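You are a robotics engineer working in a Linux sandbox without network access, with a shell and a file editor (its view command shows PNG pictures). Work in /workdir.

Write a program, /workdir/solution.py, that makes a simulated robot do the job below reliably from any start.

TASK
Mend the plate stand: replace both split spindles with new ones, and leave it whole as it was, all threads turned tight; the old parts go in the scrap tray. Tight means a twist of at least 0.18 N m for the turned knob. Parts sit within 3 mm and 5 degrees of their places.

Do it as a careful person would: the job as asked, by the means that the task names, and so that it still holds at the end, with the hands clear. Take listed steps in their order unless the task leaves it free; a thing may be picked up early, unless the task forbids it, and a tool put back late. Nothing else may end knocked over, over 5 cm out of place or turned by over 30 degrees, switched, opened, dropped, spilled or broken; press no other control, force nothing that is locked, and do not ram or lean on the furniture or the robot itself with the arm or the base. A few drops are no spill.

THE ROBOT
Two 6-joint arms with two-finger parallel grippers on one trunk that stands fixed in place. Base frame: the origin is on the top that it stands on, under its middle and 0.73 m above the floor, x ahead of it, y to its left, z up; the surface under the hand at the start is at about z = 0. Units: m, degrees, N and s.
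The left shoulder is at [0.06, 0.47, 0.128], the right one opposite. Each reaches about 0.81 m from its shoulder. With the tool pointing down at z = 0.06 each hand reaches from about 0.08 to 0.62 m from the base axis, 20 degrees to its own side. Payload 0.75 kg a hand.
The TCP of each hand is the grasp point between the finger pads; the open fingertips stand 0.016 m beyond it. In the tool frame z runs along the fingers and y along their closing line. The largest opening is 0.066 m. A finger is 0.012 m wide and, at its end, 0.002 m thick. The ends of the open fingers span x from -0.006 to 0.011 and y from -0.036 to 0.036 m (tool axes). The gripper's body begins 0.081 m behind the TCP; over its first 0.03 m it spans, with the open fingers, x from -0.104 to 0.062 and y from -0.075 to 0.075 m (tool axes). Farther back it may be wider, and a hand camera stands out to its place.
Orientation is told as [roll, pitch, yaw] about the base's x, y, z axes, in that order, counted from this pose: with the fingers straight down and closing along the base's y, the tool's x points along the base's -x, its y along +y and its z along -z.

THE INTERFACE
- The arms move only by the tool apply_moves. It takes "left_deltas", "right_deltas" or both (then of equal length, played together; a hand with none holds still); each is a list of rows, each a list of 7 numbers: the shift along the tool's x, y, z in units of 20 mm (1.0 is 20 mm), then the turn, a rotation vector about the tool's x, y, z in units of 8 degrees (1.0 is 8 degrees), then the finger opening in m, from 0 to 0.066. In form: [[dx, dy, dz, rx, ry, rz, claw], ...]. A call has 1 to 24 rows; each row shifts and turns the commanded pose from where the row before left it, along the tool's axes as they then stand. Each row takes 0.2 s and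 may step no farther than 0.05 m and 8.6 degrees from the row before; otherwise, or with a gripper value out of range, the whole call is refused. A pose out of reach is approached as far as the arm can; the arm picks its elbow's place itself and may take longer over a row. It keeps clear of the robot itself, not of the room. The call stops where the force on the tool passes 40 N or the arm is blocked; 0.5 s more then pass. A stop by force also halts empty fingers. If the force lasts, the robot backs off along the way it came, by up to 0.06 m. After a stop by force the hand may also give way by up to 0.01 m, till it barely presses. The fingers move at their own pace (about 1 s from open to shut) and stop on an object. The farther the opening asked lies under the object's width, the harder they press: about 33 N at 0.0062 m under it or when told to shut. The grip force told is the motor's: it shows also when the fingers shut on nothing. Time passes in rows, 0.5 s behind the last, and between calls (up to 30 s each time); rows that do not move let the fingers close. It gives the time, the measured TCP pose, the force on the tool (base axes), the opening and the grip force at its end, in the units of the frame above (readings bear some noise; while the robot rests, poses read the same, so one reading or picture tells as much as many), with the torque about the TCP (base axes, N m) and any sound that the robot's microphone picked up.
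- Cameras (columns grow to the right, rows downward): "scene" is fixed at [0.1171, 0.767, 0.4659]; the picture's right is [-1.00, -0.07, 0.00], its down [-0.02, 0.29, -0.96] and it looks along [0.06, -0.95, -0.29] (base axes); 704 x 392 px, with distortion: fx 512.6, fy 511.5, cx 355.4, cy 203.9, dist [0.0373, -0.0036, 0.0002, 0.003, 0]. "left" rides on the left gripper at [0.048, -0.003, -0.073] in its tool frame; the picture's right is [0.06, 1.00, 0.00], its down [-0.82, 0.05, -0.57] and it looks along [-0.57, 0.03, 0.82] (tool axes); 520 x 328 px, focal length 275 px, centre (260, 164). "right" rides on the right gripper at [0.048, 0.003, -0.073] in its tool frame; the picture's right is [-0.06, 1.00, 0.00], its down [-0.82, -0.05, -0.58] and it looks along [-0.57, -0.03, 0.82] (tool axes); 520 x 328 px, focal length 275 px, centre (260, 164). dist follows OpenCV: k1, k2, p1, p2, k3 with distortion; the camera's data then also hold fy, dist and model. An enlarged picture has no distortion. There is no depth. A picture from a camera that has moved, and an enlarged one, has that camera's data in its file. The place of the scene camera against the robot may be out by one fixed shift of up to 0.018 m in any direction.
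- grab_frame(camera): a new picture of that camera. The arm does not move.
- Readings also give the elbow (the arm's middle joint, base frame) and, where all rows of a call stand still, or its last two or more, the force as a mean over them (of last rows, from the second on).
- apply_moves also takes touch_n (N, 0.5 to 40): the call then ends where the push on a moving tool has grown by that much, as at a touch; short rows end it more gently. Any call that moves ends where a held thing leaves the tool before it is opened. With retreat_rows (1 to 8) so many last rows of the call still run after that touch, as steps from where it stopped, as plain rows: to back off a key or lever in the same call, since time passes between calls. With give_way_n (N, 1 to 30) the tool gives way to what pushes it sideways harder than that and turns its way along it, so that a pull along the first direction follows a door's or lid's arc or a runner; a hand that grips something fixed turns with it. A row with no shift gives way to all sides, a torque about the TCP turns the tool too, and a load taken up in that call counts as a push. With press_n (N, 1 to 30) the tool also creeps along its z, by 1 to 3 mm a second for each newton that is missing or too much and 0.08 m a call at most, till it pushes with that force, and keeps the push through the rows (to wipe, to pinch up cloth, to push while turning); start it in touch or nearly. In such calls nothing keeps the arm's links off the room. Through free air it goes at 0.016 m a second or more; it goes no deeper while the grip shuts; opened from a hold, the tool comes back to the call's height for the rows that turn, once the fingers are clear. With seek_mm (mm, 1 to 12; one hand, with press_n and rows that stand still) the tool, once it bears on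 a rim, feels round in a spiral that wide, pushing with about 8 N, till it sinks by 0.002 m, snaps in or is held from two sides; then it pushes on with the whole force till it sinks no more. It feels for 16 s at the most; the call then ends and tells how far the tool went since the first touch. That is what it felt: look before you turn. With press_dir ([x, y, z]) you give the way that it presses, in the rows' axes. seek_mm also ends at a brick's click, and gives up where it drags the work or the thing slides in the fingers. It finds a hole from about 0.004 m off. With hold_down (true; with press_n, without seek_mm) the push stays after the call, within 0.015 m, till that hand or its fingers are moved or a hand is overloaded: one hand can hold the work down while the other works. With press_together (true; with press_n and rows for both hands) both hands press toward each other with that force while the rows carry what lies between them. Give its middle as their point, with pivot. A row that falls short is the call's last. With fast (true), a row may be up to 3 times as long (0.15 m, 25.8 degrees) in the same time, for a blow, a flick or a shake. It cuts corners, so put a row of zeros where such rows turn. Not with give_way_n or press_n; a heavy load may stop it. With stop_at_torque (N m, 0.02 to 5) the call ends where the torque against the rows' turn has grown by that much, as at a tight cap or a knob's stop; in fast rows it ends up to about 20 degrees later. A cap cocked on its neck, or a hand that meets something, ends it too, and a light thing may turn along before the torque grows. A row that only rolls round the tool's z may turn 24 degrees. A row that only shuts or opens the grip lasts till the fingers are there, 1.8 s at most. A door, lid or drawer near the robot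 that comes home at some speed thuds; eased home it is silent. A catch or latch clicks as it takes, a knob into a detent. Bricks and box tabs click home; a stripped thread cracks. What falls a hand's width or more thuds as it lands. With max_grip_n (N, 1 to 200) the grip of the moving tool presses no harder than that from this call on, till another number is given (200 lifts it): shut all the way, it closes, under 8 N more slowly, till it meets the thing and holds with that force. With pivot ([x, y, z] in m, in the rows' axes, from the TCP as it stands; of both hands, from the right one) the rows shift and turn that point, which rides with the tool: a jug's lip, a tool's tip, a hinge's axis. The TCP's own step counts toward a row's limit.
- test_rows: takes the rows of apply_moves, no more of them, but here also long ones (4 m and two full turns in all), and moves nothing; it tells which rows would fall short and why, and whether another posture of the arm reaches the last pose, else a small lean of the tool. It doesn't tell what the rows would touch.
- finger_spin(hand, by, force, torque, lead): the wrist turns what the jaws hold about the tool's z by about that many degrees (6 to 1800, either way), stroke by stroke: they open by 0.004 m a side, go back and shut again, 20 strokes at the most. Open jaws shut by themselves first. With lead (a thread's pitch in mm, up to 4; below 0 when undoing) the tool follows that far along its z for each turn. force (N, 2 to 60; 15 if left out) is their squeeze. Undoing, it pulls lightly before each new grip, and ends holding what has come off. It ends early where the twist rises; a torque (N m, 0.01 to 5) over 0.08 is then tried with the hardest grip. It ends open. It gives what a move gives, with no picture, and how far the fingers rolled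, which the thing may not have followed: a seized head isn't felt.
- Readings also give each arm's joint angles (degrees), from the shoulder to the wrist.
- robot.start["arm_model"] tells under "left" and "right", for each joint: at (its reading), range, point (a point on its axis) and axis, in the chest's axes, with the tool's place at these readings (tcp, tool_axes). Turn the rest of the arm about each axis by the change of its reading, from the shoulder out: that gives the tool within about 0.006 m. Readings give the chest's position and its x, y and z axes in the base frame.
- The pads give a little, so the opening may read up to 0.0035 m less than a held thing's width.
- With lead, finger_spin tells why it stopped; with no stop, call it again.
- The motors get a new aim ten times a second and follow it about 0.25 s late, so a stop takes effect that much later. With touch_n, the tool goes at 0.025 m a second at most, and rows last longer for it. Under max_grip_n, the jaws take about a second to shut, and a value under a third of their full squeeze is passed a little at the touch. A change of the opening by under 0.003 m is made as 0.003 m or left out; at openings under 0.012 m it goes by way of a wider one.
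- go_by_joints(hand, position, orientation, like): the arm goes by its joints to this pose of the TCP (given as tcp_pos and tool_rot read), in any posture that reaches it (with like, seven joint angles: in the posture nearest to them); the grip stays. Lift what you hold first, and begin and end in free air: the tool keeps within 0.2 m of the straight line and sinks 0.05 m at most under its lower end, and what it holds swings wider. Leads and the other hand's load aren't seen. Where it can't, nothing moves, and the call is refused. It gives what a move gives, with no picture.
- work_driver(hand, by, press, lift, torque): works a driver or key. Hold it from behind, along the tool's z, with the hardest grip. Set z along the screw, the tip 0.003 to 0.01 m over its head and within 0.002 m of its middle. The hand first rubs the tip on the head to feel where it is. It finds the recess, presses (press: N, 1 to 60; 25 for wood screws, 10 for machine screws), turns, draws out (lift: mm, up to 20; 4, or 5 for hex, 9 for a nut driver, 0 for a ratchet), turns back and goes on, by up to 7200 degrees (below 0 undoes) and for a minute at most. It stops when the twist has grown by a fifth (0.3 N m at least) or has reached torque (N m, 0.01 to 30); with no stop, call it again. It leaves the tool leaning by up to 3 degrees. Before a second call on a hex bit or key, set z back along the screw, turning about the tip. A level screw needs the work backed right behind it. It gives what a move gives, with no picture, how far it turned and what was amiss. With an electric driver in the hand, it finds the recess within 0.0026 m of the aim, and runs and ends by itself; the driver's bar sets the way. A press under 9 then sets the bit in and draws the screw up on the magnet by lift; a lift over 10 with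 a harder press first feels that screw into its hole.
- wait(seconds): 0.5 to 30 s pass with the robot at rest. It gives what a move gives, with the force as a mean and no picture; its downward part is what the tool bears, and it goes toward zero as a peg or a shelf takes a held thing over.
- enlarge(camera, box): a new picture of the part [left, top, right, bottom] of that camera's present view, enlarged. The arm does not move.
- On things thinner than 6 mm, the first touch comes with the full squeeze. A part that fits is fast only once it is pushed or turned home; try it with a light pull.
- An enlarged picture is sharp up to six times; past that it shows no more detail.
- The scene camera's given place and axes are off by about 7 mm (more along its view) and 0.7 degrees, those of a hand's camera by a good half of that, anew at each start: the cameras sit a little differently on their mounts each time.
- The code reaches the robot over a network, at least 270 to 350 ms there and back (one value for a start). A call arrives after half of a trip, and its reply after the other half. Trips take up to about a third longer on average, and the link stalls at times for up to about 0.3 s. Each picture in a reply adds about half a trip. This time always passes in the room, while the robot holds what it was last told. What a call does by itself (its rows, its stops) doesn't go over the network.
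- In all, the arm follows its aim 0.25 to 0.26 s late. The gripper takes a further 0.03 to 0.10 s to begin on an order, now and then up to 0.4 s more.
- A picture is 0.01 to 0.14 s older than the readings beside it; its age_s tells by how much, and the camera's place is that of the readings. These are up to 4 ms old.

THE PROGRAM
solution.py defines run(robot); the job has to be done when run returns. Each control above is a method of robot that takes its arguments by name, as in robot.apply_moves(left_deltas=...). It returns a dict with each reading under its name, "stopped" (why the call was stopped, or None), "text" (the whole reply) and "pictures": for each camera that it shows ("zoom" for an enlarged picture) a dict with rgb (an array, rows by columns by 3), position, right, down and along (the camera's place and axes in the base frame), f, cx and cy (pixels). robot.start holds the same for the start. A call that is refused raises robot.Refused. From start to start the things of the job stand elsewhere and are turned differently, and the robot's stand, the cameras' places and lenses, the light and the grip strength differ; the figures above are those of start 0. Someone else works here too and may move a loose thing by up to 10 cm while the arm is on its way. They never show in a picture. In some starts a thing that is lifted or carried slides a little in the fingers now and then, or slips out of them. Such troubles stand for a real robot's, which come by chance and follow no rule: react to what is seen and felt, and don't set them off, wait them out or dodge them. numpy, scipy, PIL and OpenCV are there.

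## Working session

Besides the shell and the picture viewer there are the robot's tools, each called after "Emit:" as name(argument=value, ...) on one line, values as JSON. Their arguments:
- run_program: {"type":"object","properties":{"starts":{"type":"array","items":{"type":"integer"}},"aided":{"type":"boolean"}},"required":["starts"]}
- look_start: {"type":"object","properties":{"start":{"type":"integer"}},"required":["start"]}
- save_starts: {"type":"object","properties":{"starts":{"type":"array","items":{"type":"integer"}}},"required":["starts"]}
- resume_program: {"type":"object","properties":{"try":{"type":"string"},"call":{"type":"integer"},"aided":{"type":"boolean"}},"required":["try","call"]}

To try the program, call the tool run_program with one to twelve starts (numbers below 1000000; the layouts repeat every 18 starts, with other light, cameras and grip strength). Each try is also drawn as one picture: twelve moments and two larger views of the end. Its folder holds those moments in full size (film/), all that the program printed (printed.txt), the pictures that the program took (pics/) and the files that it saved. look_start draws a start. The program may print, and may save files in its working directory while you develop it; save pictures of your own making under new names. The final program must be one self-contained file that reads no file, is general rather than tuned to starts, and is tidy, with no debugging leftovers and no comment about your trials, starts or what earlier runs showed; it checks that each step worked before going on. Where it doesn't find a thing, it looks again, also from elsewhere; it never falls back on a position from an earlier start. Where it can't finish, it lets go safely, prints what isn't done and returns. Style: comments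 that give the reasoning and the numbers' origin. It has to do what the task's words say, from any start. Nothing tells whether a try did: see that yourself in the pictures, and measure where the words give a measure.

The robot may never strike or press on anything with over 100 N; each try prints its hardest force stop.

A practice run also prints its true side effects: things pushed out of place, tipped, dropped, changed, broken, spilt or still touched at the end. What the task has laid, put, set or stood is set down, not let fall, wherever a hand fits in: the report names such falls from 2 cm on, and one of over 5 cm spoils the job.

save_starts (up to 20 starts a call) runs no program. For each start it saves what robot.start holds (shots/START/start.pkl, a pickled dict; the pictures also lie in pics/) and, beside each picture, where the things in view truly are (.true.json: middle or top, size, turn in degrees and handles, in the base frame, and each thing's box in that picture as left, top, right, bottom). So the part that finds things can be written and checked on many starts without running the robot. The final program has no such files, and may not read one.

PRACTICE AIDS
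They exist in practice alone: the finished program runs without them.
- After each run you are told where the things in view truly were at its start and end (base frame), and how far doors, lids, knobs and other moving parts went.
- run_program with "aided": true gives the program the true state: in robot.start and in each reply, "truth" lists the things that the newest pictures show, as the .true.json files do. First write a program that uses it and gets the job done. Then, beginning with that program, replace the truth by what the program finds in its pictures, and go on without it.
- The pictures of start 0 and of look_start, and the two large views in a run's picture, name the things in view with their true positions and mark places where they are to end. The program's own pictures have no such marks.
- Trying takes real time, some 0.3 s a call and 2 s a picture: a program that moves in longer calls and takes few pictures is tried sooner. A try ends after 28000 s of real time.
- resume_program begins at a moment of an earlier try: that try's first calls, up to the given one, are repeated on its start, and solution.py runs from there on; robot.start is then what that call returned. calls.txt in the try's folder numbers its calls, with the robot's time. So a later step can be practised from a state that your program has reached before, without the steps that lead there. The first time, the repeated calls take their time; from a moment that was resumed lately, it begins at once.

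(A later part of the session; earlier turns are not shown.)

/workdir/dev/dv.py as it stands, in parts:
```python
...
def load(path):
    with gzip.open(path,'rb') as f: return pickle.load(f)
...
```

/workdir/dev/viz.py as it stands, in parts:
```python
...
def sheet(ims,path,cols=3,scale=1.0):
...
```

```bash
cd /workdir; cat dev/src/f_world.py
```

```text
# ---------------------------------------------------------------- the world

ON_TABLE = np.array([1, 1, 0, 0, 0, 1])         # a thing that stands on the table can only slide and turn


class World:
    """The robot, its cameras and the things."""

    def __init__(self, robot):
        self.robot, self.filter, self.rng = robot, Filter(), np.random.default_rng(0)
        self.arms = [Arm(self, name) for name in ("left", "right")]
        self.scene = Frame(self.filter, None, camera_pose(robot.start["pictures"]["scene"]), spread(10, 1))
        self.things, self.floor = [], 0.27
        self.stand, self.rail = self.add("plate stand", STAND), self.add("top rail", RAIL)
        self.knobs = [self.add("knob", KNOB) for _ in POST_X]
        self.row = [self.add("spindle", SPINDLE) for _ in HOLE_X]
        self.block, self.tray = self.add("spindle block", BLOCK), self.add("scrap tray", TRAY)
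        self.spares = [self.add("new spindle", SPINDLE) for _ in range(2)]
        self.leaflet = self.add("leaflet", LEAFLET)
        # The robot's own fixtures as balls: the arms' pedestals, and a pole that leans back from the origin.
        self.fixtures = np.array([(0.06, y, z, 0.11 - z / 4) for y in (-0.47, 0.47) for z in (0, 0.06, 0.12)] + [(0, 0, 0.01, 0.045)]
                                 + [(-0.35 * z, 0, z, 0.025) for z in np.arange(0.03, 0.7, 0.03)])

    def add(self, name, shape):
        self.things.append(Thing(self.filter, name, **shape))
        return self.things[-1]

    def read(self, reply):
        for arm in self.arms:
            arm.read(reply)

    def check_grips(self):
        for arm in self.arms:
            if arm.held and arm.gap < 0.004:
                thing, arm.held = arm.held, None
                thing.attach(None)
                thing.known = False
                raise Slipped(f"the {thing.name} slipped out of the {arm.name} hand")

    def riders(self, thing):
        """The thing and all that stands on it."""
        return [t for t in self.things if thing in (t, t.parent)]

    def other(self, arm):
        return self.arms[1 - self.arms.index(arm)]

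    def clearance(self, arm, q, gap, load=(), ignore=()):
        """The room around each of the arm's balls at the true joint angles `q`. Until the tall things
        have been found, all that lies below their tops counts as taken."""
        balls = arm.balls(q, gap, load)
        points, radii = balls[..., :3], balls[..., 3]
        room = points[..., 2] - self.floor * (np.linalg.norm(points - arm.base.p, axis=-1) > 0.25)
        low, high = points.reshape(-1, 3).min(0) - 0.15, points.reshape(-1, 3).max(0) + 0.15
        for thing in self.things:
            if thing.known and thing is not arm.held and thing not in ignore:
                corners = apply(thing.T, thing.corners())
                near = ((points > corners.min(0) - 0.1) & (points < corners.max(0) + 0.1)).all(-1)
                room[near] = np.minimum(room[near], thing.distance(points[near]))
        other = self.other(arm)
        obstacles = np.vstack([self.fixtures, other.balls(other.q_true, other.gap) + [0, 0, 0, 0.015]])
        for ball in obstacles[((obstacles[:, :3] > low) & (obstacles[:, :3] < high)).all(1)]:
            room = np.minimum(room, np.linalg.norm(points - ball[:3], axis=-1) - ball[3])
        return room - radii

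    def view(self, arm=None, box=None, picture=None):
        """A picture from an arm's camera or the scene camera, enlarged if a box is given."""
        name = arm.name if arm else "scene"
        if picture is None:
            for each in self.arms:
                each.rest()
        if picture is None and box is None:
            picture = self.robot.grab_frame(camera=name)["pictures"][name]
        elif picture is None:
            picture = self.robot.enlarge(camera=name, box=[int(b) for b in box])["pictures"]["zoom"]
        view = View(picture, arm.camera if arm else self.scene)
        view.balls = np.vstack([self.fixtures] + [a.balls(a.q_true, a.gap) for a in self.arms if a is not arm])
        if arm:
            view.mask_fingers(arm.T, arm.gap)
        return view

    def fit(self, view, things):
        return fit_edges(view, [t for t in things if t.known],
                         [t for t in self.things if t.known and t is not self.leaflet], self.rng)

    def look(self, arm=None, box=None):
        view = self.view(arm, box)
        return self.fit(view, [t for t in self.things if t is not self.leaflet])

    def vantages(self, arm, targets, distance, elevation, count):
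        """Free tool poses from which the arm's camera faces one of the targets, within the given ranges
        of distance (m) and elevation (degrees). Each comes with an empty view from there."""
        n, rng, other = 12000, self.rng, self.other(arm)
        bearing = turn(2, rng.uniform(-np.pi, np.pi, n)) @ turn(1, -rng.uniform(*elevation, n) * DEG)
        # The target goes about 15 degrees above the picture's middle, where the fingers leave most free.
        R = (bearing @ turn(1, -np.pi / 2) @ turn(2, rng.uniform(-np.pi, np.pi, n))
             @ turn(1, rng.normal(0, 6 * DEG, n)) @ turn(0, rng.normal(-15 * DEG, 3 * DEG, n)))
        cameras = pose(rng.choice(targets, n) + bearing[..., 0] * rng.uniform(*distance, (n, 1)), R)
        tools = cameras @ inv(arm.camera.local)
        # The room beside the table is not known, so the hand stays between the shoulders.
        free = np.flatnonzero((arm.slack(arm.solve(tools)) > 3 * DEG) & (abs(cameras[:, 1, 3]) < 0.46))[:10 * count]
        free = free[arm.room(tools[free], arm.grip, arm.load()).min(1) > 0.025][:count]
        view = View(dict(rgb=np.zeros((328, 520, 3), np.uint8), f=275, cx=260, cy=164), arm.camera)
        view.mask_fingers(arm.T, arm.grip)
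        view.balls = np.vstack([self.fixtures, other.balls(other.q_true, other.gap)])
        for k in free:
            view.T = cameras[k]
            yield tools[k], view

    @property
    def known(self):
        return [thing for thing in self.things if thing.known]
```

```bash
cd /workdir; cat dev/src/g_job.py
```

```text
# ------------------------------------------------------------------ the job

def spins(T, count=48):
    """Poses of a round thing, each turned about its own axis in equal steps."""
    return (T[..., None, :, :] @ flat(0, 0, np.arange(count) * 2 * np.pi / count)).reshape(-1, 4, 4)


def grasps(height, tilts, offset=2):
    """Tool poses in a thing's frame, closing along its y on the point `height` mm up its z. The pads'
    middle lies 2 mm along the tool's x from the TCP, and a little beyond it they hold best."""
    return tool_pose(height * MM * Z, 0, np.array(tilts) * DEG) @ pose((-offset * MM, 0, -3 * MM))


def seat_at(x, z):
    """A place in the stand's front row."""
    return pose(np.array([x, ROW_Y, z]) * MM)


NUDGED = spread(0.7, 0.3) * ON_TABLE                # what a touch may do to a light thing on the table
SHIFTED = spread((1, 0.3, 1), (0.7, 3, 0.7))        # and to a thing in the fingers, in the tool's axes
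SEATED = spread(0.4, 0.3)                           # the play of a part in its place
BOTH_WAYS = flat(0, 0, np.array([0, np.pi]))
# The thread, found by trial: 1 mm a turn, and it lets go of a knob 6 mm above the rail.
PITCH, THREAD, STROKE = 1 * MM, 6 * MM, 270 * DEG
KNOB_GRASP, KNOB_WIDTH = grasps(20, [0], offset=0), 0.029        # on the axis, or the stand is swung round


class Job:
    def __init__(self, world):
        self.world, self.arms, self.stand = world, world.arms, world.stand
        self.sights = []

    # ---- planning

    def merit(self, arm, tools, gap, ignore=()):
        """How well the arm can work at these tool poses and come down to them, in m of room; -1 if not at
        all. A stretched elbow or wrist turns the motors' scatter into millimetres, so it counts against."""
        q, least = np.nan_to_num(arm.solve(tools)), np.array([1.5, 4]) * MM
        room = arm.room(tools, gap, ignore=ignore)
        free = (room > least).all(-1)
        room[free] = np.minimum(room[free], arm.room(raised(tools[free], 0.05), gap, ignore=ignore))
        stretch = np.maximum(0, 80 - q[..., 2] / DEG)**2 / 400 + np.maximum(0, 35 - q[..., 4] / DEG)**2 / 200
        return np.where((room > least).all(-1), np.minimum(room, (0.008, 0.025)) @ (0.7, 0.35) - stretch * MM, -1)

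    def choose(self, thing, starts, holds, goals, gap, liking=0):
        """The arm and the tool pose in the thing's frame that do best both at one of its equal `starts`
        and at one of the `goals`; `liking` is added for each of the holds."""
        options = []
        for arm in self.arms:
            here = self.merit(arm, starts @ holds[:, None], gap, [thing])
            there, able = np.full(len(holds), -1.0), here.max(1) > -1
            there[able] = self.merit(arm, goals @ holds[able, None], gap, [thing]).max(1)
            score = np.minimum(here.max(1), there) + 0.15 * (here.max(1) + there) + liking
            k = score.argmax()
            options.append((score[k], arm, inv(thing.T) @ starts[here[k].argmax()] @ holds[k]))
        score, arm, grasp = max(options, key=lambda o: o[0])
        if score < -0.5:
            raise Trouble(f"no hand can take the {thing.name} where it has to go")
        return arm, grasp

    def best_goal(self, arm, goals, liking=0):
        """Of equal goals for what the arm holds, the one that suits it best."""
        tools = goals @ inv(arm.held.local)
        score = self.merit(arm, tools, arm.gap + 0.016, [arm.held]) + liking
        if score.max() < -0.5:
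            raise Trouble(f"the {arm.name} hand cannot take the {arm.held.name} where it has to go")
        return goals[score.argmax()]

    def elbow_room(self, thing, poses):
        """How far a thing on the table would be from all else at each of the poses."""
        world, cell = self.world, 0.005
        grid = np.mgrid[-30:150, -120:120, 3:4].reshape(3, -1).T * cell
        room = np.min([np.linalg.norm(grid - ball[:3], axis=1) - ball[3] for ball in world.fixtures if ball[2] < 0.1]
                      + [other.distance(grid, solid=True) for other in world.known
                         if other is not thing and other.parent is None], 0).reshape(180, 240)
        spots = np.round((thing.footprint() @ np.swapaxes(poses[:, :2, :2], 1, 2) + poses[:, None, :2, 3]) / cell).astype(int)
        return room[np.clip(spots[..., 0] + 30, 0, 179), np.clip(spots[..., 1] + 120, 0, 239)].min(1)

    def free_places(self, thing, arm=None):
        """Places in front of the robot to set a part down, with a liking for those well clear and near.
        If an arm holds the part, only those within its reach."""
        x, y, yaw = self.world.rng.uniform((0.1, -0.38, -np.pi), (0.38, 0.38, np.pi), (4000, 3)).T
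        poses = flat(x, y, yaw)
        if arm:
            poses = poses[arm.slack(arm.solve(poses @ inv(thing.local))) > 2 * DEG]
        room = self.elbow_room(thing, poses)
        liking = 0.25 * np.minimum(room, 0.075) - 0.02 * np.linalg.norm(poses[:, :2, 3] - thing.p[:2], axis=1)
        keep = np.argsort(-liking)[:400]
        keep = keep[room[keep] > 0.012]
        if not len(keep):
            raise Trouble(f"no room on the table for the {thing.name}")
        return poses[keep], liking[keep]

    # ---- handling

    def withdraw(self, arm):
        """Take a hand out of the way, high up in front of its own shoulder."""
        side = np.sign(arm.shoulder[1, 3])
        places = np.array([tool_pose((x, side * y, 0.32), 0) for x in (0.22, 0.3) for y in (0.4, 0.46)])
        if min(apart(arm.T, T)[0] for T in places) > 0.03:
            arm.travel(places[np.minimum(arm.room(places, OPEN).min(1), 0.06).argmax()])

    def approach(self, arm, thing, grasp, width):
        """Come down on a thing with open fingers, looking twice on the way."""
        arm.rest(width + 0.016)
        arm.travel(raised(thing.T @ grasp, 0.06))
        self.world.look(arm)
        arm.line(raised(thing.T @ grasp, 0.034))
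        self.world.look(arm)
        arm.line(thing.T @ grasp, step=0.008)
        arm.settle(thing.T @ grasp, 0.9 * MM, tries=4)

    def close_on(self, arm, thing, width):
        arm.rest(0)
        if not width - 0.0045 < arm.gap < width + 0.002:            # the pads give by up to 3.5 mm
            raise Trouble(f"the fingers missed the {thing.name}")

    def take_up(self, arm, thing, height):
        """Lift what the fingers have closed on."""
        under = thing.parent
        thing.attach(arm.tool)
        arm.held = thing
        thing.loosen(spread(1, 1.5), arm.T)
        arm.line(raised(arm.T, height), step=0.006)
        if under:
            under.loosen(NUDGED)

    def fetch(self, thing, starts, holds, width, goals, liking=0, height=0.03):
        """Pick a thing up so that it can be taken to one of the goals. Returns the arm that has it."""
        for arm in self.arms:
            if arm.held is thing:
                return arm
            self.withdraw(arm)
        arm, grasp = self.choose(thing, starts, holds, goals, width + 0.016, liking)
        self.approach(arm, thing, grasp, width)
        self.close_on(arm, thing, width)
        self.take_up(arm, thing, height)
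        return arm

    def carry(self, arm, goal, height):
        """Bring what the arm holds to `height` above the goal, and see how it lies in the fingers."""
        arm.travel(raised(goal, height) @ inv(arm.held.local))
        arm.held.loosen(SHIFTED, arm.T)
        self.world.look(arm)

    def release(self, arm, parent, local, sigma):
        thing, arm.held = arm.held, None
        arm.rest(arm.gap + 0.016)
        thing.put(parent, local, sigma)
        arm.line(raised(arm.T, 0.045), step=0.012)

    def set_down(self, arm):
        """Stand what the arm holds on a free part of the table."""
        thing = arm.held
        goal = self.best_goal(arm, *self.free_places(thing, arm))
        self.carry(arm, goal, 0.04)
        arm.line(raised(goal, 3 * MM) @ inv(thing.local), step=0.01)
        arm.line(raised(goal, -2 * MM) @ inv(thing.local), step=0.003, touching=True)
        self.release(arm, None, flat(*thing.p[:2], heading(thing.T[:3, 0])), spread(2, 1) * ON_TABLE)
        self.world.look(arm)

    def watch(self, arm, points, anew=False):
        """Look from the side at what the arm holds, with the other hand's camera. Best is to look along
        the fingers' closing line, about which the thing may have swung; `anew` asks for another side."""
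        world, other = self.world, self.world.other(arm)
        if anew or not self.sights:
            other.rest(OPEN)
            options, target = [], points.mean(0)
            for T, view in world.vantages(other, [target], (0.14, 0.34), (8, 50), 120):
                sight, distance = unit(target - view.T[:3, 3]), np.linalg.norm(target - view.T[:3, 3])
                score = 2 * view.visible(points, world.known).mean() + abs(sight @ arm.T[:3, 1]) - distance - 0.5 * abs(sight[2])
                options.append((score - sum(0.7 * max(0, sight @ old)**4 for old in self.sights), T, sight))
            if options:
                _, T, sight = max(options, key=lambda o: o[0])
                self.sights.append(sight)
                other.travel(T)
        arm.held.loosen(SHIFTED, arm.T)
        world.look(other if self.sights else None)
        world.look(arm)

    def fit_on(self, arm, seat, entry, mates, depth=0):
        """Lower what the arm holds until its `mates` (points in its frame) have gone into or over theirs,
        which they meet `entry` above the seat (a pose on the stand), then push it on down to `depth`.
        A landing scatters by about 1 mm and the fits take 1.4 mm, so it may need a few."""
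        thing, bias = arm.held, np.zeros(3)
        points = np.r_[mates, mates, [(thing.lo + thing.hi) / 2]]

        def over(height):
            return pose(height * Z - bias) @ self.stand.T @ seat @ inv(thing.local)

        def offsets():
            return apply(thing.T, mates) - apply(self.stand.T @ seat, mates)

        def watch(anew=False):
            self.watch(arm, apply(self.stand.T @ seat, np.r_[mates + entry * Z, mates + (entry + 0.01) * Z]), anew)

        self.sights = []
        self.carry(arm, self.stand.T @ seat, entry + 0.025)
        for attempt in range(9):
            arm.line(over(entry + 6 * MM))
            watch(attempt % 3 == 2)
            arm.settle(over(entry + 2.5 * MM), 0.6 * MM, apply(thing.local, points))
            before = offsets()
            arm.line(over(entry - 1 * MM), touching=True)
            bias[:2] += 0.3 * (offsets() - before).mean(0)[:2]
            LOG('land', attempt, before.ravel() * 1000, offsets().ravel() * 1000)
            arm.line(over(entry - 5.5 * MM), step=0.002, touching=True)
            self.stand.loosen(NUDGED)
            LOG('down', offsets().ravel() * 1000)
            if offsets()[:, 2].max() < entry - 2.5 * MM:        # the hand sank; did the thing, or only swing?
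                watch()
                LOG('seen', offsets().ravel() * 1000)
                if offsets()[:, 2].max() < entry - 2.5 * MM:
                    break
            arm.line(raised(arm.T, 8 * MM), touching=True)
        else:
            raise Trouble(f"the {thing.name} does not go into its place")
        bias[:] = 0
        for attempt in range(12):
            height = offsets()[:, 2].max()
            if height < depth + 2 * MM:
                return
            arm.line(over(max(height - 7 * MM, depth - 1.5 * MM)), step=0.003, touching=True)
            if attempt and stuck:                               # on a ledge: work it round a little
                for a in np.arange(5) * np.pi / 2:
                    arm.line(pose(turn(2, a + attempt) @ X * 1.3 * MM * (a < 6)) @ over(max(height - 4 * MM, depth)), touching=True)
            self.stand.loosen(NUDGED)
            watch()
            stuck = offsets()[:, 2].max() > height - 2.5 * MM
            LOG('push', offsets().ravel() * 1000, stuck)
        raise Trouble(f"the {thing.name} does not go all the way down")

    # ---- the knobs

    def knob_tools(self, arm, stand, end):
        """The upright tool pose on a knob in the middle of a stroke, for a stack of poses of the stand."""
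        p = (stand @ seat_at(POST_X[end], KNOB_Z) @ KNOB_GRASP[0])[..., :3, 3]
        return tool_pose(p, heading(p - arm.base.p))

    def knob_slack(self, stand, end):
        """For each arm, how far its joints keep from their limits above a knob."""
        return np.array([np.minimum(*(arm.slack(arm.solve(raised(self.knob_tools(arm, stand, end), h))) for h in (0, 0.06)))
                         for arm in self.arms])

    def slide_stand(self, goal):
        """Draw the stand along by its back rail, at the end that has farther to go."""
        stand = self.stand
        x = np.linspace(-110, 110, 11) * MM
        tilts = np.arange(-30, 31, 10)
        holds = (flat(x, 0.0452, 0)[:, None, None] @ BOTH_WAYS[:, None] @ grasps(110, tilts)).reshape(-1, 4, 4)
        way = np.linalg.norm((goal @ holds - stand.T @ holds)[:, :3, 3], axis=1)
        liking = 0.02 * way / way.max() - 0.005 * angle(holds[:, :3, 2], -Z)
        options = []
        for arm in self.arms:
            self.withdraw(arm)
        for arm in self.arms:
            ends = np.minimum(self.merit(arm, stand.T @ holds, 0.04), self.merit(arm, goal @ holds, 0.04, self.world.riders(stand)))
            ends[abs(arm.solve(stand.T @ holds) - arm.solve(goal @ holds))[:, 5] > np.pi] = -1        # the wrist would wrap
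            options.append(((ends + liking).max(), arm, holds[(ends + liking).argmax()]))
        score, arm, grasp = max(options, key=lambda o: o[0])
        if score < -0.5:
            raise Trouble("no hand can slide the plate stand")
        self.approach(arm, stand, grasp, 0.024)
        self.close_on(arm, stand, 0.024)
        arm.line(raised(goal @ grasp, 1 * MM), step=0.005, touching=True)
        arm.rest(0.044)
        stand.put(None, goal, spread(6, 3) * ON_TABLE)
        arm.line(raised(arm.T, 0.06))
        self.world.look(arm)

    def bring_in_reach(self):
        """A knob close to the trunk can't be turned from straight above. Then slide the stand, as
        little as will do."""
        for _ in range(4):
            stand = self.stand.T
            if all(self.knob_slack(stand, end).max() > 0.8 * DEG for end in (0, 1)):
                return
            x, y, yaw = self.world.rng.normal(size=(3, 6000)) * [[0.03], [0.02], [12 * DEG]]
            poses = flat(stand[0, 3] + x, stand[1, 3] + y, heading(stand[:3, 0]) + yaw)
            slack = np.min([self.knob_slack(poses, end).max(0) for end in (0, 1)], 0)
            feet = sum(np.linalg.norm(((poses - stand) @ [foot * MM, 0, 0, 1]), axis=1) for foot in POST_X)
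            cost = feet + 3 * np.maximum(0, 0.03 - self.elbow_room(self.stand, poses)) + 2 * np.maximum(0, 2.2 * DEG - slack)
            LOG('slide', x[cost.argmin()], y[cost.argmin()], yaw[cost.argmin()] / DEG, cost.min(), feet[cost.argmin()])
            self.slide_stand(poses[cost.argmin()])
        raise Trouble("a knob stays out of reach")

    def stroke_start(self, arm, knob, way):
        """The tool's pose in the knob's frame from which a whole stroke can be made in that sense."""
        grasps_ = inv(knob.T) @ spins(pose(knob.p), 72) @ KNOB_GRASP
        q = arm.solve(knob.T @ grasps_)
        if np.isnan(q).all():
            raise Trouble(f"the {arm.name} hand cannot reach the knob")
        return grasps_[np.nanargmin(abs(q[:, 5] + way * STROKE / 2))]

    def reach_knob(self, knob, end, way):
        self.bring_in_reach()
        arm = self.arms[self.knob_slack(self.stand.T, end).argmax()]
        self.withdraw(self.world.other(arm))
        self.approach(arm, knob, self.stroke_start(arm, knob, way), KNOB_WIDTH)
        return arm

    def regrip(self, arm, knob, end, way, height):
        """Let go, turn back and close on the knob again. The stand wanders with each stroke, so look."""
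        arm.rest(KNOB_WIDTH + 0.017)
        arm.roll(-way * STROKE / 2 - arm.q_true[5])
        knob.put(self.stand, raised(seat_at(POST_X[end], KNOB_Z), np.clip(height, 0, THREAD)), spread((0.3, 0.3, 0.7), 0.5))
        self.stand.loosen(spread(2.5, 1) * ON_TABLE, knob.T)
        self.world.look(arm)
        goal = knob.T @ self.stroke_start(arm, knob, way)
        LOG('regrip', self.knob_height(knob) * 1000, (arm.T[:3, 3] - goal[:3, 3]) * 1000, arm.torque[2])
        arm.settle(pose(goal[:3, 3], goal[:3, :3] @ turn(2, arm.q_true[5] - arm.solve(goal)[5])), 1.2 * MM, tries=3)
        self.close_on(arm, knob, KNOB_WIDTH)

    def knob_height(self, knob):
        return (inv(self.stand.T) @ knob.T)[2, 3] - KNOB_Z * MM

    def unscrew(self, end):
        knob = self.world.knobs[end]
        if knob.parent is self.stand:
            arm = self.reach_knob(knob, end, -1)
            self.close_on(arm, knob, KNOB_WIDTH)
            for stroke in range(10):
                if stroke:
                    self.regrip(arm, knob, end, -1, self.knob_height(knob) + PITCH * STROKE / (2 * np.pi))
                arm.roll(-STROKE)
            self.stand.loosen(spread(2.5, 1) * ON_TABLE, knob.T)
            self.take_up(arm, knob, 0.02)
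            self.world.look(arm)
        for arm in self.arms:
            if arm.held is knob:
                self.set_down(arm)

    def screw_on(self, end):
        knob, seat = self.world.knobs[end], seat_at(POST_X[end], KNOB_Z)
        self.bring_in_reach()
        arm = self.fetch(knob, spins(knob.T), KNOB_GRASP, KNOB_WIDTH, spins(self.stand.T @ seat))
        seats = spins(seat, 72)
        q = arm.solve(self.stand.T @ seats @ inv(knob.local))
        self.fit_on(arm, seats[np.nanargmin(abs(q[:, 5] + STROKE / 2))], (STUD_Z - KNOB_Z) * MM, np.zeros((1, 3)), THREAD)
        arm.held, height, running = None, THREAD, []
        for stroke in range(14):
            arm.line(raised(arm.T, -2 * MM), touching=True)
            if not arm.roll(STROKE, stop_at_torque=0.12):
                break
            running.append(arm.torque[2])
            self.regrip(arm, knob, end, 1, height - PITCH * STROKE / (2 * np.pi))
            height = self.knob_height(knob)
        self.regrip(arm, knob, end, 1, height - PITCH * STROKE / (4 * np.pi))
        LOG('seated after', stroke, np.array(running))
        arm.line(raised(arm.T, -2 * MM), touching=True)
        for _ in range(20):
            arm.roll(4 * DEG)
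            LOG('twist', arm.torque[2])
            if arm.torque[2] - np.median(running) > 0.25:
                break
        arm.rest(KNOB_WIDTH + 0.017)
        arm.line(raised(arm.T, 0.05))
        self.stand.loosen(spread(2.5, 1) * ON_TABLE, knob.T)
        self.world.look(arm)

    # ---- the rail and the spindles

    def fetch_rail(self, goals, height):
        rail, tilts = self.world.rail, np.arange(-30, 31, 5)
        holds = (BOTH_WAYS[:, None] @ grasps(17, tilts)).reshape(-1, 4, 4)
        return self.fetch(rail, rail.T[None], holds, 0.026, goals, np.tile(-abs(tilts) * 0.1 * MM, 2), height)

    def lift_rail(self):
        self.set_down(self.fetch_rail(self.free_places(self.world.rail)[0][:150], 0.045))

    def replace_rail(self):
        seat = seat_at(0, RAIL_Z)
        arm = self.fetch_rail((self.stand.T @ seat)[None], 0.03)
        self.fit_on(arm, seat, (STUD_Z - RAIL_Z) * MM, np.outer(POST_X, X) * MM)
        self.release(arm, self.stand, seat, SEATED)

    def fetch_spindle(self, spindle, goals):
        tilts = np.arange(-55, 56, 5)
        return self.fetch(spindle, spins(spindle.T), grasps(128, tilts), 0.013, goals, -abs(tilts) * 0.03 * MM)

    def scrap(self, spindle):
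        """Lay a spindle in the tray: its far end on the floor, the held end a little above it."""
        tray = self.world.tray
        taken = [np.sign(t.local[0, 3]) for t in self.world.row if t.parent is tray]
        lying = np.array([pose((side * 0.013, -way * 0.076, 0.011), turn(2, way * np.pi / 2) @ turn(1, np.pi / 2 - slope * DEG))
                          for side in (-1, 1) if side not in taken for way in (-1, 1) for slope in (7, 13)])
        arm = self.fetch_spindle(spindle, spins(tray.T @ lying, 16))
        goal = inv(tray.T) @ self.best_goal(arm, spins(tray.T @ lying))
        self.carry(arm, tray.T @ goal, 0.05)
        arm.line(tray.T @ goal @ inv(spindle.local), step=0.008)
        self.release(arm, tray, goal, SEATED)
        spindle.known = False
        tray.loosen(NUDGED)

    def insert(self, spindle, hole):
        seat = seat_at(HOLE_X[hole], SEAT_Z)
        arm = self.fetch_spindle(spindle, spins(self.stand.T @ seat))
        seat = inv(self.stand.T) @ self.best_goal(arm, spins(self.stand.T @ seat))
        self.fit_on(arm, seat, (BASE_Z - SEAT_Z) * MM, np.zeros((1, 3)))
        self.release(arm, self.stand, seat, SEATED)
```

```bash
cd /workdir; cat dev/dv.py dev/aided.py dev/sim.py dev/t14.py dev/build.py dev/track.py dev/ov.py solution.py; ls runs | tail -30; du -sh runs; df -h /workdir | tail -1
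```

```text
"""dev-only helpers"""
import builtins
import numpy as np
np.set_printoptions(precision=2,suppress=True,linewidth=200)
CUR={'w':None}
def LOG(*a):
    w=CUR['w']; print(f"#{w.robot.n if w else 0}",*[(round(x,3) if isinstance(x,float) else x) for x in a],flush=True)
builtins.LOG=LOG
def quiet():
    import sys
    sys.stdout=sys.stderr=open('log.txt','w',buffering=1)
def say(*a):
    import sys
    print(*a); print(*a,file=sys.__stdout__,flush=True)
from core import *
import core
import pickle,time,glob,json,os,re,gzip,traceback
from viz import sheet
def draw(v,u,sc=2,col=(0,255,0),im=None):
    if im is None:
        im=cv2.resize(v.rgb,None,fx=sc,fy=sc,interpolation=cv2.INTER_CUBIC)
    for x in u: cv2.circle(im,tuple(np.round(((x+.5)*sc-.5)*4).astype(int).tolist()),3,col,-1,cv2.LINE_AA,2)
    return im
def tr(truth,name): return [t for t in truth if t['name']==name and 'centre' in t]
def TT(t): return flat(*t['centre'][:2],t['yaw']*DEG)
def from_truth(w,truth):
    for name,th in(('plate stand',w.stand),('spindle block',w.block),('scrap tray',w.tray),('plate stand leaflet',w.leaflet)):
        if tr(truth,name) and not th.known:
            t=tr(truth,name)[0]; th.put(None,TT(t),spread(1,.5)*ON_TABLE)
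            if th is w.stand:
                w.rail.put(th,pose((0,ROW_Y*MM,RAIL_Z*MM)),spread(.3,.1))
                for k,x in zip(w.knobs,POST_X): k.put(th,pose(np.array([x,ROW_Y,KNOB_Z])*MM),spread(.3,.2))
                for k,x in zip(w.row,HOLE_X): k.put(th,pose(np.array([x,ROW_Y,SEAT_Z])*MM),spread(.3,.2))
            if th is w.block:
                for k,y in zip(w.spares,(-26,26)): k.put(th,pose(np.array([0,y,8])*MM),spread(.5,(1,1,0)))
class Spy:
    """logs the calls, counts them"""
    def __init__(s,robot,n=0): s.r=robot; s.n=n; s.start=robot.start; s.Refused=robot.Refused; s.loud=False; s.truth=robot.start.get('truth'); s.hist=[]
    def __getattr__(s,name):
        if name.startswith('__'): raise AttributeError(name)
        f=getattr(s.r,name)
        def g(**k):
            s.n+=1; r=f(**k)
            if r.get('truth'):
                s.truth=r['truth']
                with open('truth.jsonl','a') as o: o.write(json.dumps([s.n,[(t['name'],t['centre'],t['yaw'],t['tilt']) for t in s.truth if 'centre' in t]])+'\n')
            extra=[l for l in r['text'].split('\n') if l and not any(l.startswith(x) for x in('stops so far','time_s','left_','right_','chest','left joints','right joints'))]
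            if name not in('grab_frame','enlarge'):
                h=k.get('hand') or('left' if 'left_deltas' in k else 'right')
                if s.loud or r.get('stopped') or extra:
                    o={a:b for a,b in k.items() if 'deltas' not in a and a!='hand'}
                    print(f"   #{s.n} {r.get('time_s')} {h} {o or ''}",r.get(h+'_tcp_pos'),'F',r.get(h+'_ft_force'),r.get(h+'_ft_torque'),'gap',r.get(h+'_finger_gap'),r.get(h+'_grip_force'),extra or r.get('stopped') or '',flush=True)
            return r
        return g
def dump(path,w,**more):
    r=w.robot; w.robot=None
    for a in w.arms: a.robot=None
    with gzip.open(path,'wb',1) as f: pickle.dump((w,r.n,more),f)
    w.robot=r
    for a in w.arms: a.robot=r
def load(path):
    with gzip.open(path,'rb') as f: return pickle.load(f)
def rundir(run): return glob.glob(f'/workdir/runs/{run}')[0]
def resume(robot,run,name):
    w,n,more=load(f'{rundir(run)}/{name}.gz'); w.robot=Spy(robot,n); CUR['w']=w
    for a in w.arms: a.robot=w.robot
    return w,more
def show(w,name):
    for t in tr(w.robot.truth,name): print('   truth',name,t['centre'],t['yaw'],t['tilt'],t['foot_top_z'])
NAMES={'plate stand':['plate stand'],'top rail':['top rail'],'knob':['turned knob'],'spindle':['spindle','split spindle'],'new spindle':['spindle'],'spindle block':['spindle block'],'scrap tray':['scrap tray'],'leaflet':['plate stand leaflet']}
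def off_truth(w,t):
    c=[x for n in NAMES[t.name] for x in tr(w.robot.truth or [],n)]
    if not c: return None,None
    x=min(c,key=lambda x:np.linalg.norm(t.middle-x['centre'])); return np.array(x['centre'])-t.middle,x
def overlay(w,v,tag,sc=None):
    th=[t for t in w.things if t.known and t is not w.leaflet]; sc=sc or(1.5 if v.size[0]<600 else 1.15)
    im=draw(v,v.edges(th,th)[1] if th else [],sc=sc); cv2.putText(im,tag,(5,20),0,.7,(255,255,0),2); return im
from dv import *
from sim import layout
def look(w,arm=None,box=None):
    v=w.view(arm,box); n=w.robot.n
    dump(f'v{n:04d}.gz',w,view=v,arm=w.arms.index(arm) if arm else None,truth=w.robot.truth)
    for t in w.known:
        if t.parent is None and t is not w.leaflet:
            d,x=off_truth(w,t)
            if d is not None and .012<np.linalg.norm(d)<.13 and x['tilt']<10:
                LOG('MOVED',t.name,d*1000,x['yaw'],heading(t.T[:3,0])/DEG); t.put(None,TT(x),spread(2,1)*ON_TABLE)
    r=w.fit(v,[t for t in w.things if t is not w.leaflet])
    bad=' '.join(f'{t.name[:7]}:{n}/{s:.2f}' for t,(n,s) in r.items() if n>20 and s<.66)
    if bad: LOG('pic',arm.name if arm else 'scene','sur %.1f'%getattr(v,'surprise',0),bad)
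    cv2.imwrite(f'o{n:04d}.jpg',overlay(w,v,str(n))[...,::-1])
    return r
World.look=look
def begin(robot):
    w=World(Spy(robot)); CUR['w']=w; st=robot.start; from_truth(w,st['truth']); from_truth(w,layout(int(os.getcwd().split('start')[-1])%18)); w.floor=0
    for a in w.arms: calibrate_camera(w.view(a,picture=st['pictures'][a.name]),a.tool,a.gap)
    for a in(None,*w.arms): w.look(a)
    return w
def steps(w,first=0,last=99):
    j=Job(w)
    S=[(j.unscrew,0),(j.unscrew,1),(j.lift_rail,),(j.scrap,w.row[0]),(j.scrap,w.row[2]),(j.insert,w.spares[0],0),(j.insert,w.spares[1],2),(j.replace_rail,),(j.screw_on,0),(j.screw_on,1)]
    end='DONE'
    for i,(f,*a) in list(enumerate(S))[first:last]:
        dump(f'step{i}.gz',w); LOG('STEP',i,f.__name__)
        try: f(*a)
        except Exception as e:
            end=f'FAILED {i} {f.__name__} {e!r}'; traceback.print_exc(limit=-3); dump('fail.gz',w); break
    else:
        for a in w.arms: j.withdraw(a)
    say(w.robot.n,end)
"""kinematic stand-in for the robot: checks planning and code paths only"""
from dv import *
class Sim:
    class Refused(Exception): pass
    def __init__(s,st):
        s.start=st; s.n=0; s.T={}; s.gap={}; s.w=None; s.strokes=0; s.tw=0; s.truth=None
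        for h in('left','right'):
            s.T[h]=pose(st[h+'_tcp_pos'],Rotation.from_euler('xyz',st[h+'_tool_rot'],degrees=True).as_matrix()@DOWN); s.gap[h]=.066
    def apply_moves(s,**k):
        s.n+=1; stop=None; h='left' if 'left_deltas' in k else 'right'; a=s.w.arms[h=='right']
        for r in k[h+'_deltas']:
            r=np.array(r); assert np.linalg.norm(r[:3])*.02<=.05 and(np.linalg.norm(r[3:6])*8<=8.6 or(not r[:5].any() and abs(r[5])<=3)),r
            s.T[h]=s.T[h]@pose(r[:3]*.02,rot(r[3:6]*8*DEG)); s.gap[h]=r[6]
        if s.gap[h]<.005:
            p=apply(s.T[h],[0,0,.004])[None]; t=min([t for t in s.w.things if t.known],key=lambda t:t.distance(p)[0])
            s.gap[h]={'knob':.0275,'top rail':.025,'plate stand':.023}.get(t.name,.012)
        if 'stop_at_torque' in k:
            s.strokes+=1; s.tw=0
            if s.strokes%9==0: stop='torque'
        else: s.tw+=.03*(len(k[h+'_deltas'])==1)
        out=dict(stopped=stop,text='')
        for h in s.T:
            out.update({h+'_tcp_pos':s.T[h][:3,3],h+'_tool_rot':Rotation.from_matrix(s.T[h][:3,:3]@DOWN).as_euler('xyz',degrees=True),h+'_finger_gap':s.gap[h],h+'_grip_force':30,h+'_ft_force':np.zeros(3),h+'_ft_torque':np.array([0,0,s.tw])})
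        return out
def layout(s):
    truth=[]
    for s2 in(s,s+18):
        for c in('scene','left','right'): truth+=json.load(open(f'/workdir/shots/{s2}/pics/000_{c}.true.json'))['things']
    if os.path.exists('/workdir/dev/layouts.json'): truth+=json.load(open('/workdir/dev/layouts.json')).get(str(s),[])
    return truth
def simworld(s):
    Lag.__call__=lambda self,q,way:0*q; Lag.learn=lambda *a:0; World.look=lambda *a,**k:{}
    r=Sim(pickle.load(open(f'/workdir/shots/{s}/start.pkl','rb'))); w=World(r); r.w=w; CUR['w']=w; from_truth(w,layout(s)); return w
from sim import *
import sys,resource
builtins.LOG=lambda *a:print('  ',np.array(a[1:])*[1000,1000,1,1000,1000]) if a[0] in('slide',) else None
for s in map(int,sys.argv[1:]):
    w=simworld(s); j=Job(w); t0=time.time(); print('layout',s)
    ch=j.choose
    def choose(thing,*a,**k):
        t=time.time(); arm,g=ch(thing,*a,**k); T=thing.T@g; print(f'   {thing.name[:5]} {arm.name[0]} {angle(T[:3,2],-Z)/DEG:.0f} m{j.merit(arm,T[None],a[-2],[thing])[0]*1000:.0f}',end=';'); return arm,g
    j.choose=choose; w.floor=0
    steps=[(j.unscrew,0),(j.unscrew,1),(j.lift_rail,),(j.scrap,w.row[0]),(j.scrap,w.row[2])]+([(j.insert,w.spares[0],0),(j.insert,w.spares[1],2)] if w.block.known else [])+[(j.replace_rail,),(j.screw_on,0),(j.screw_on,1)]
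    for f,*a in steps:
        try: f(*a)
        except Trouble as e: print('\n   TROUBLE',f.__name__,e); break
    print('\n   calls',w.robot.n,'cpu %.0f'%(time.time()-t0),'rss',resource.getrusage(0).ru_maxrss//1000)
import glob,sys
def core(): return ''.join(open(f).read() for f in sorted(glob.glob('/workdir/dev/src/*.py')))
if __name__=='__main__':
    open('/workdir/dev/core.py','w').write(core())
import sys,json,glob,numpy as np
run=glob.glob(f'/workdir/runs/{sys.argv[1]}')[0]; name=sys.argv[2]; thr=float(sys.argv[3]) if len(sys.argv)>3 else 3
last=[]
for l in open(run+'/truth.jsonl'):
    n,T=json.loads(l)
    for t in T:
        if t[0]==name:
            c=np.array(t[1])*1000
            if not any(np.linalg.norm(c-p)<thr and (abs(t[2]-y)<thr/2 or 'knob' in name or 'spindle' in name[-7:]) and abs(t[3]-ti)<5 for p,y,ti in last[-(1 if name in('plate stand','top rail','scrap tray','spindle block') else 6):]):
                print(f'#{n}',c.round().astype(int).tolist(),t[2],t[3] or '',end='; '); last.append((c,t[2],t[3]))
print()
import sys,glob,cv2; sys.path.insert(0,'/workdir/dev')
from viz import sheet
run=glob.glob(f'/workdir/runs/{sys.argv[1]}*')[0]; cols=int(sys.argv[2]); sc=float(sys.argv[3]); sel=sys.argv[4:]
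f=sorted(glob.glob(run+'/o*.jpg'))
if len(sel)==1 and '-' in sel[0]:
    a,b=map(int,sel[0].split('-')); f=[x for x in f if a<=int(x.split('/')[-1][1:-4].split('_')[0])<=b]
elif sel: f=[x for x in f if x.split('/')[-1][1:-4].lstrip('0') in sel]
ims=[cv2.imread(x)[...,::-1] for x in f]; ims=[cv2.resize(i,None,fx=min(1,1056/i.shape[1],656/i.shape[0]),fy=min(1,1056/i.shape[1],656/i.shape[0]),interpolation=cv2.INTER_AREA) for i in ims]
sheet(ims,'/workdir/pics/s.jpg',cols=cols,scale=sc); print(len(ims))
import sys; sys.path.insert(0,'/workdir/dev')
from aided import *
def run(robot):
    quiet(); steps(begin(robot))
018_start0
019_start0
020_start0
021_start0
022_start0
023_start0
024_start0
025_start0
026_start0
027_start0
028_start0
029_start0
030_start0
031_start0
031_start2
032_start0
033_start0
034_start0
035_start0
036_start0
037_start3
037_start5
038_start17
038_start3
038_start5
038_start9
039_start1
039_start14
039_start4
039_start5
939M	runs
/dev/vda        252G  2.7G   79G   4% /
```

View /workdir/start0/pics/000_scene.png

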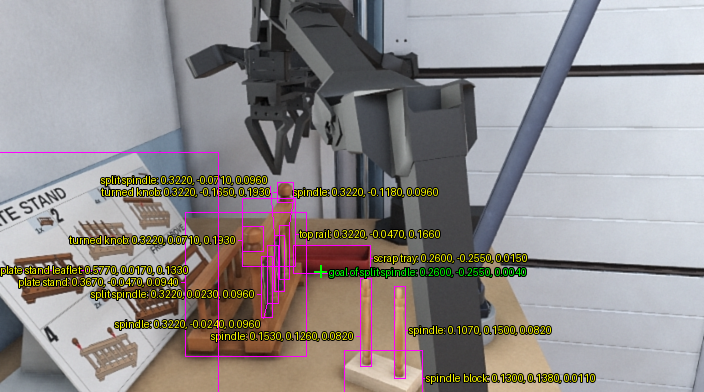

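```bash
cd /workdir/dev; cat viz.py; cat > t17.py <<'E'
from dv import *
import sys
ims=[]
for s in(3,5):
    for k in range(9):
        w,n,m=load(f'/workdir/runs/038_start{s}/s{k}.gz'); ims.append(m['view'].rgb)
sheet(ims[:9],'/workdir/pics/a.jpg',cols=3,scale=1); sheet(ims[9:],'/workdir/pics/b.jpg',cols=3,scale=1)
E
python3 t17.py; ls ../runs/038_start3; cat ../runs/038_start3/calls.txt | head -40
```

```text
import numpy as np, cv2, pickle, glob
def load(run):
    return pickle.load(open(glob.glob(f'/workdir/runs/{run}/data.pkl')[0],'rb'))
def sheet(ims,path,cols=3,scale=1.0):
    ims=[cv2.resize(i,None,fx=scale,fy=scale,interpolation=cv2.INTER_CUBIC if scale>1 else cv2.INTER_AREA) if scale!=1 else i for i in ims]
    h=max(i.shape[0] for i in ims); w=max(i.shape[1] for i in ims); rows=-(-len(ims)//cols)
    W=np.zeros((rows*h,cols*w,3),np.uint8)
    for k,i in enumerate(ims):
        if i.ndim==2: i=np.dstack([i]*3)
        W[k//cols*h:k//cols*h+i.shape[0],k%cols*w:k%cols*w+i.shape[1]]=i
    cv2.imwrite(path,W[...,::-1])
calls.txt
film
film.png
pics
printed.txt
s0.gz
s1.gz
s2.gz
s3.gz
s4.gz
s5.gz
s6.gz
s7.gz
s8.gz
solution.py
truth.json
truth.jsonl
1 3.1 s apply_moves
2 8.7 s apply_moves
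3 9.7 s apply_moves
4 10.8 s apply_moves
5 11.2 s grab_frame
6 16.8 s apply_moves
7 20.6 s apply_moves
8 21.7 s apply_moves
9 22.8 s apply_moves
10 23.1 s grab_frame
11 27.1 s apply_moves
12 33.0 s apply_moves
13 37.5 s apply_moves
14 38.6 s apply_moves
15 39.7 s apply_moves
16 40.0 s grab_frame
17 46.0 s apply_moves
18 50.5 s apply_moves
19 56.4 s apply_moves
20 59.1 s apply_moves
21 60.2 s apply_moves
22 61.2 s apply_moves
23 61.6 s grab_frame
24 67.6 s apply_moves
25 70.3 s apply_moves
26 76.2 s apply_moves
27 78.8 s apply_moves
28 79.9 s apply_moves
29 81.0 s apply_moves
30 81.3 s grab_frame
31 87.3 s apply_moves
32 90.0 s apply_moves
33 95.9 s apply_moves
34 99.0 s apply_moves
35 100.0 s apply_moves
36 101.1 s apply_moves
37 101.5 s grab_frame
```

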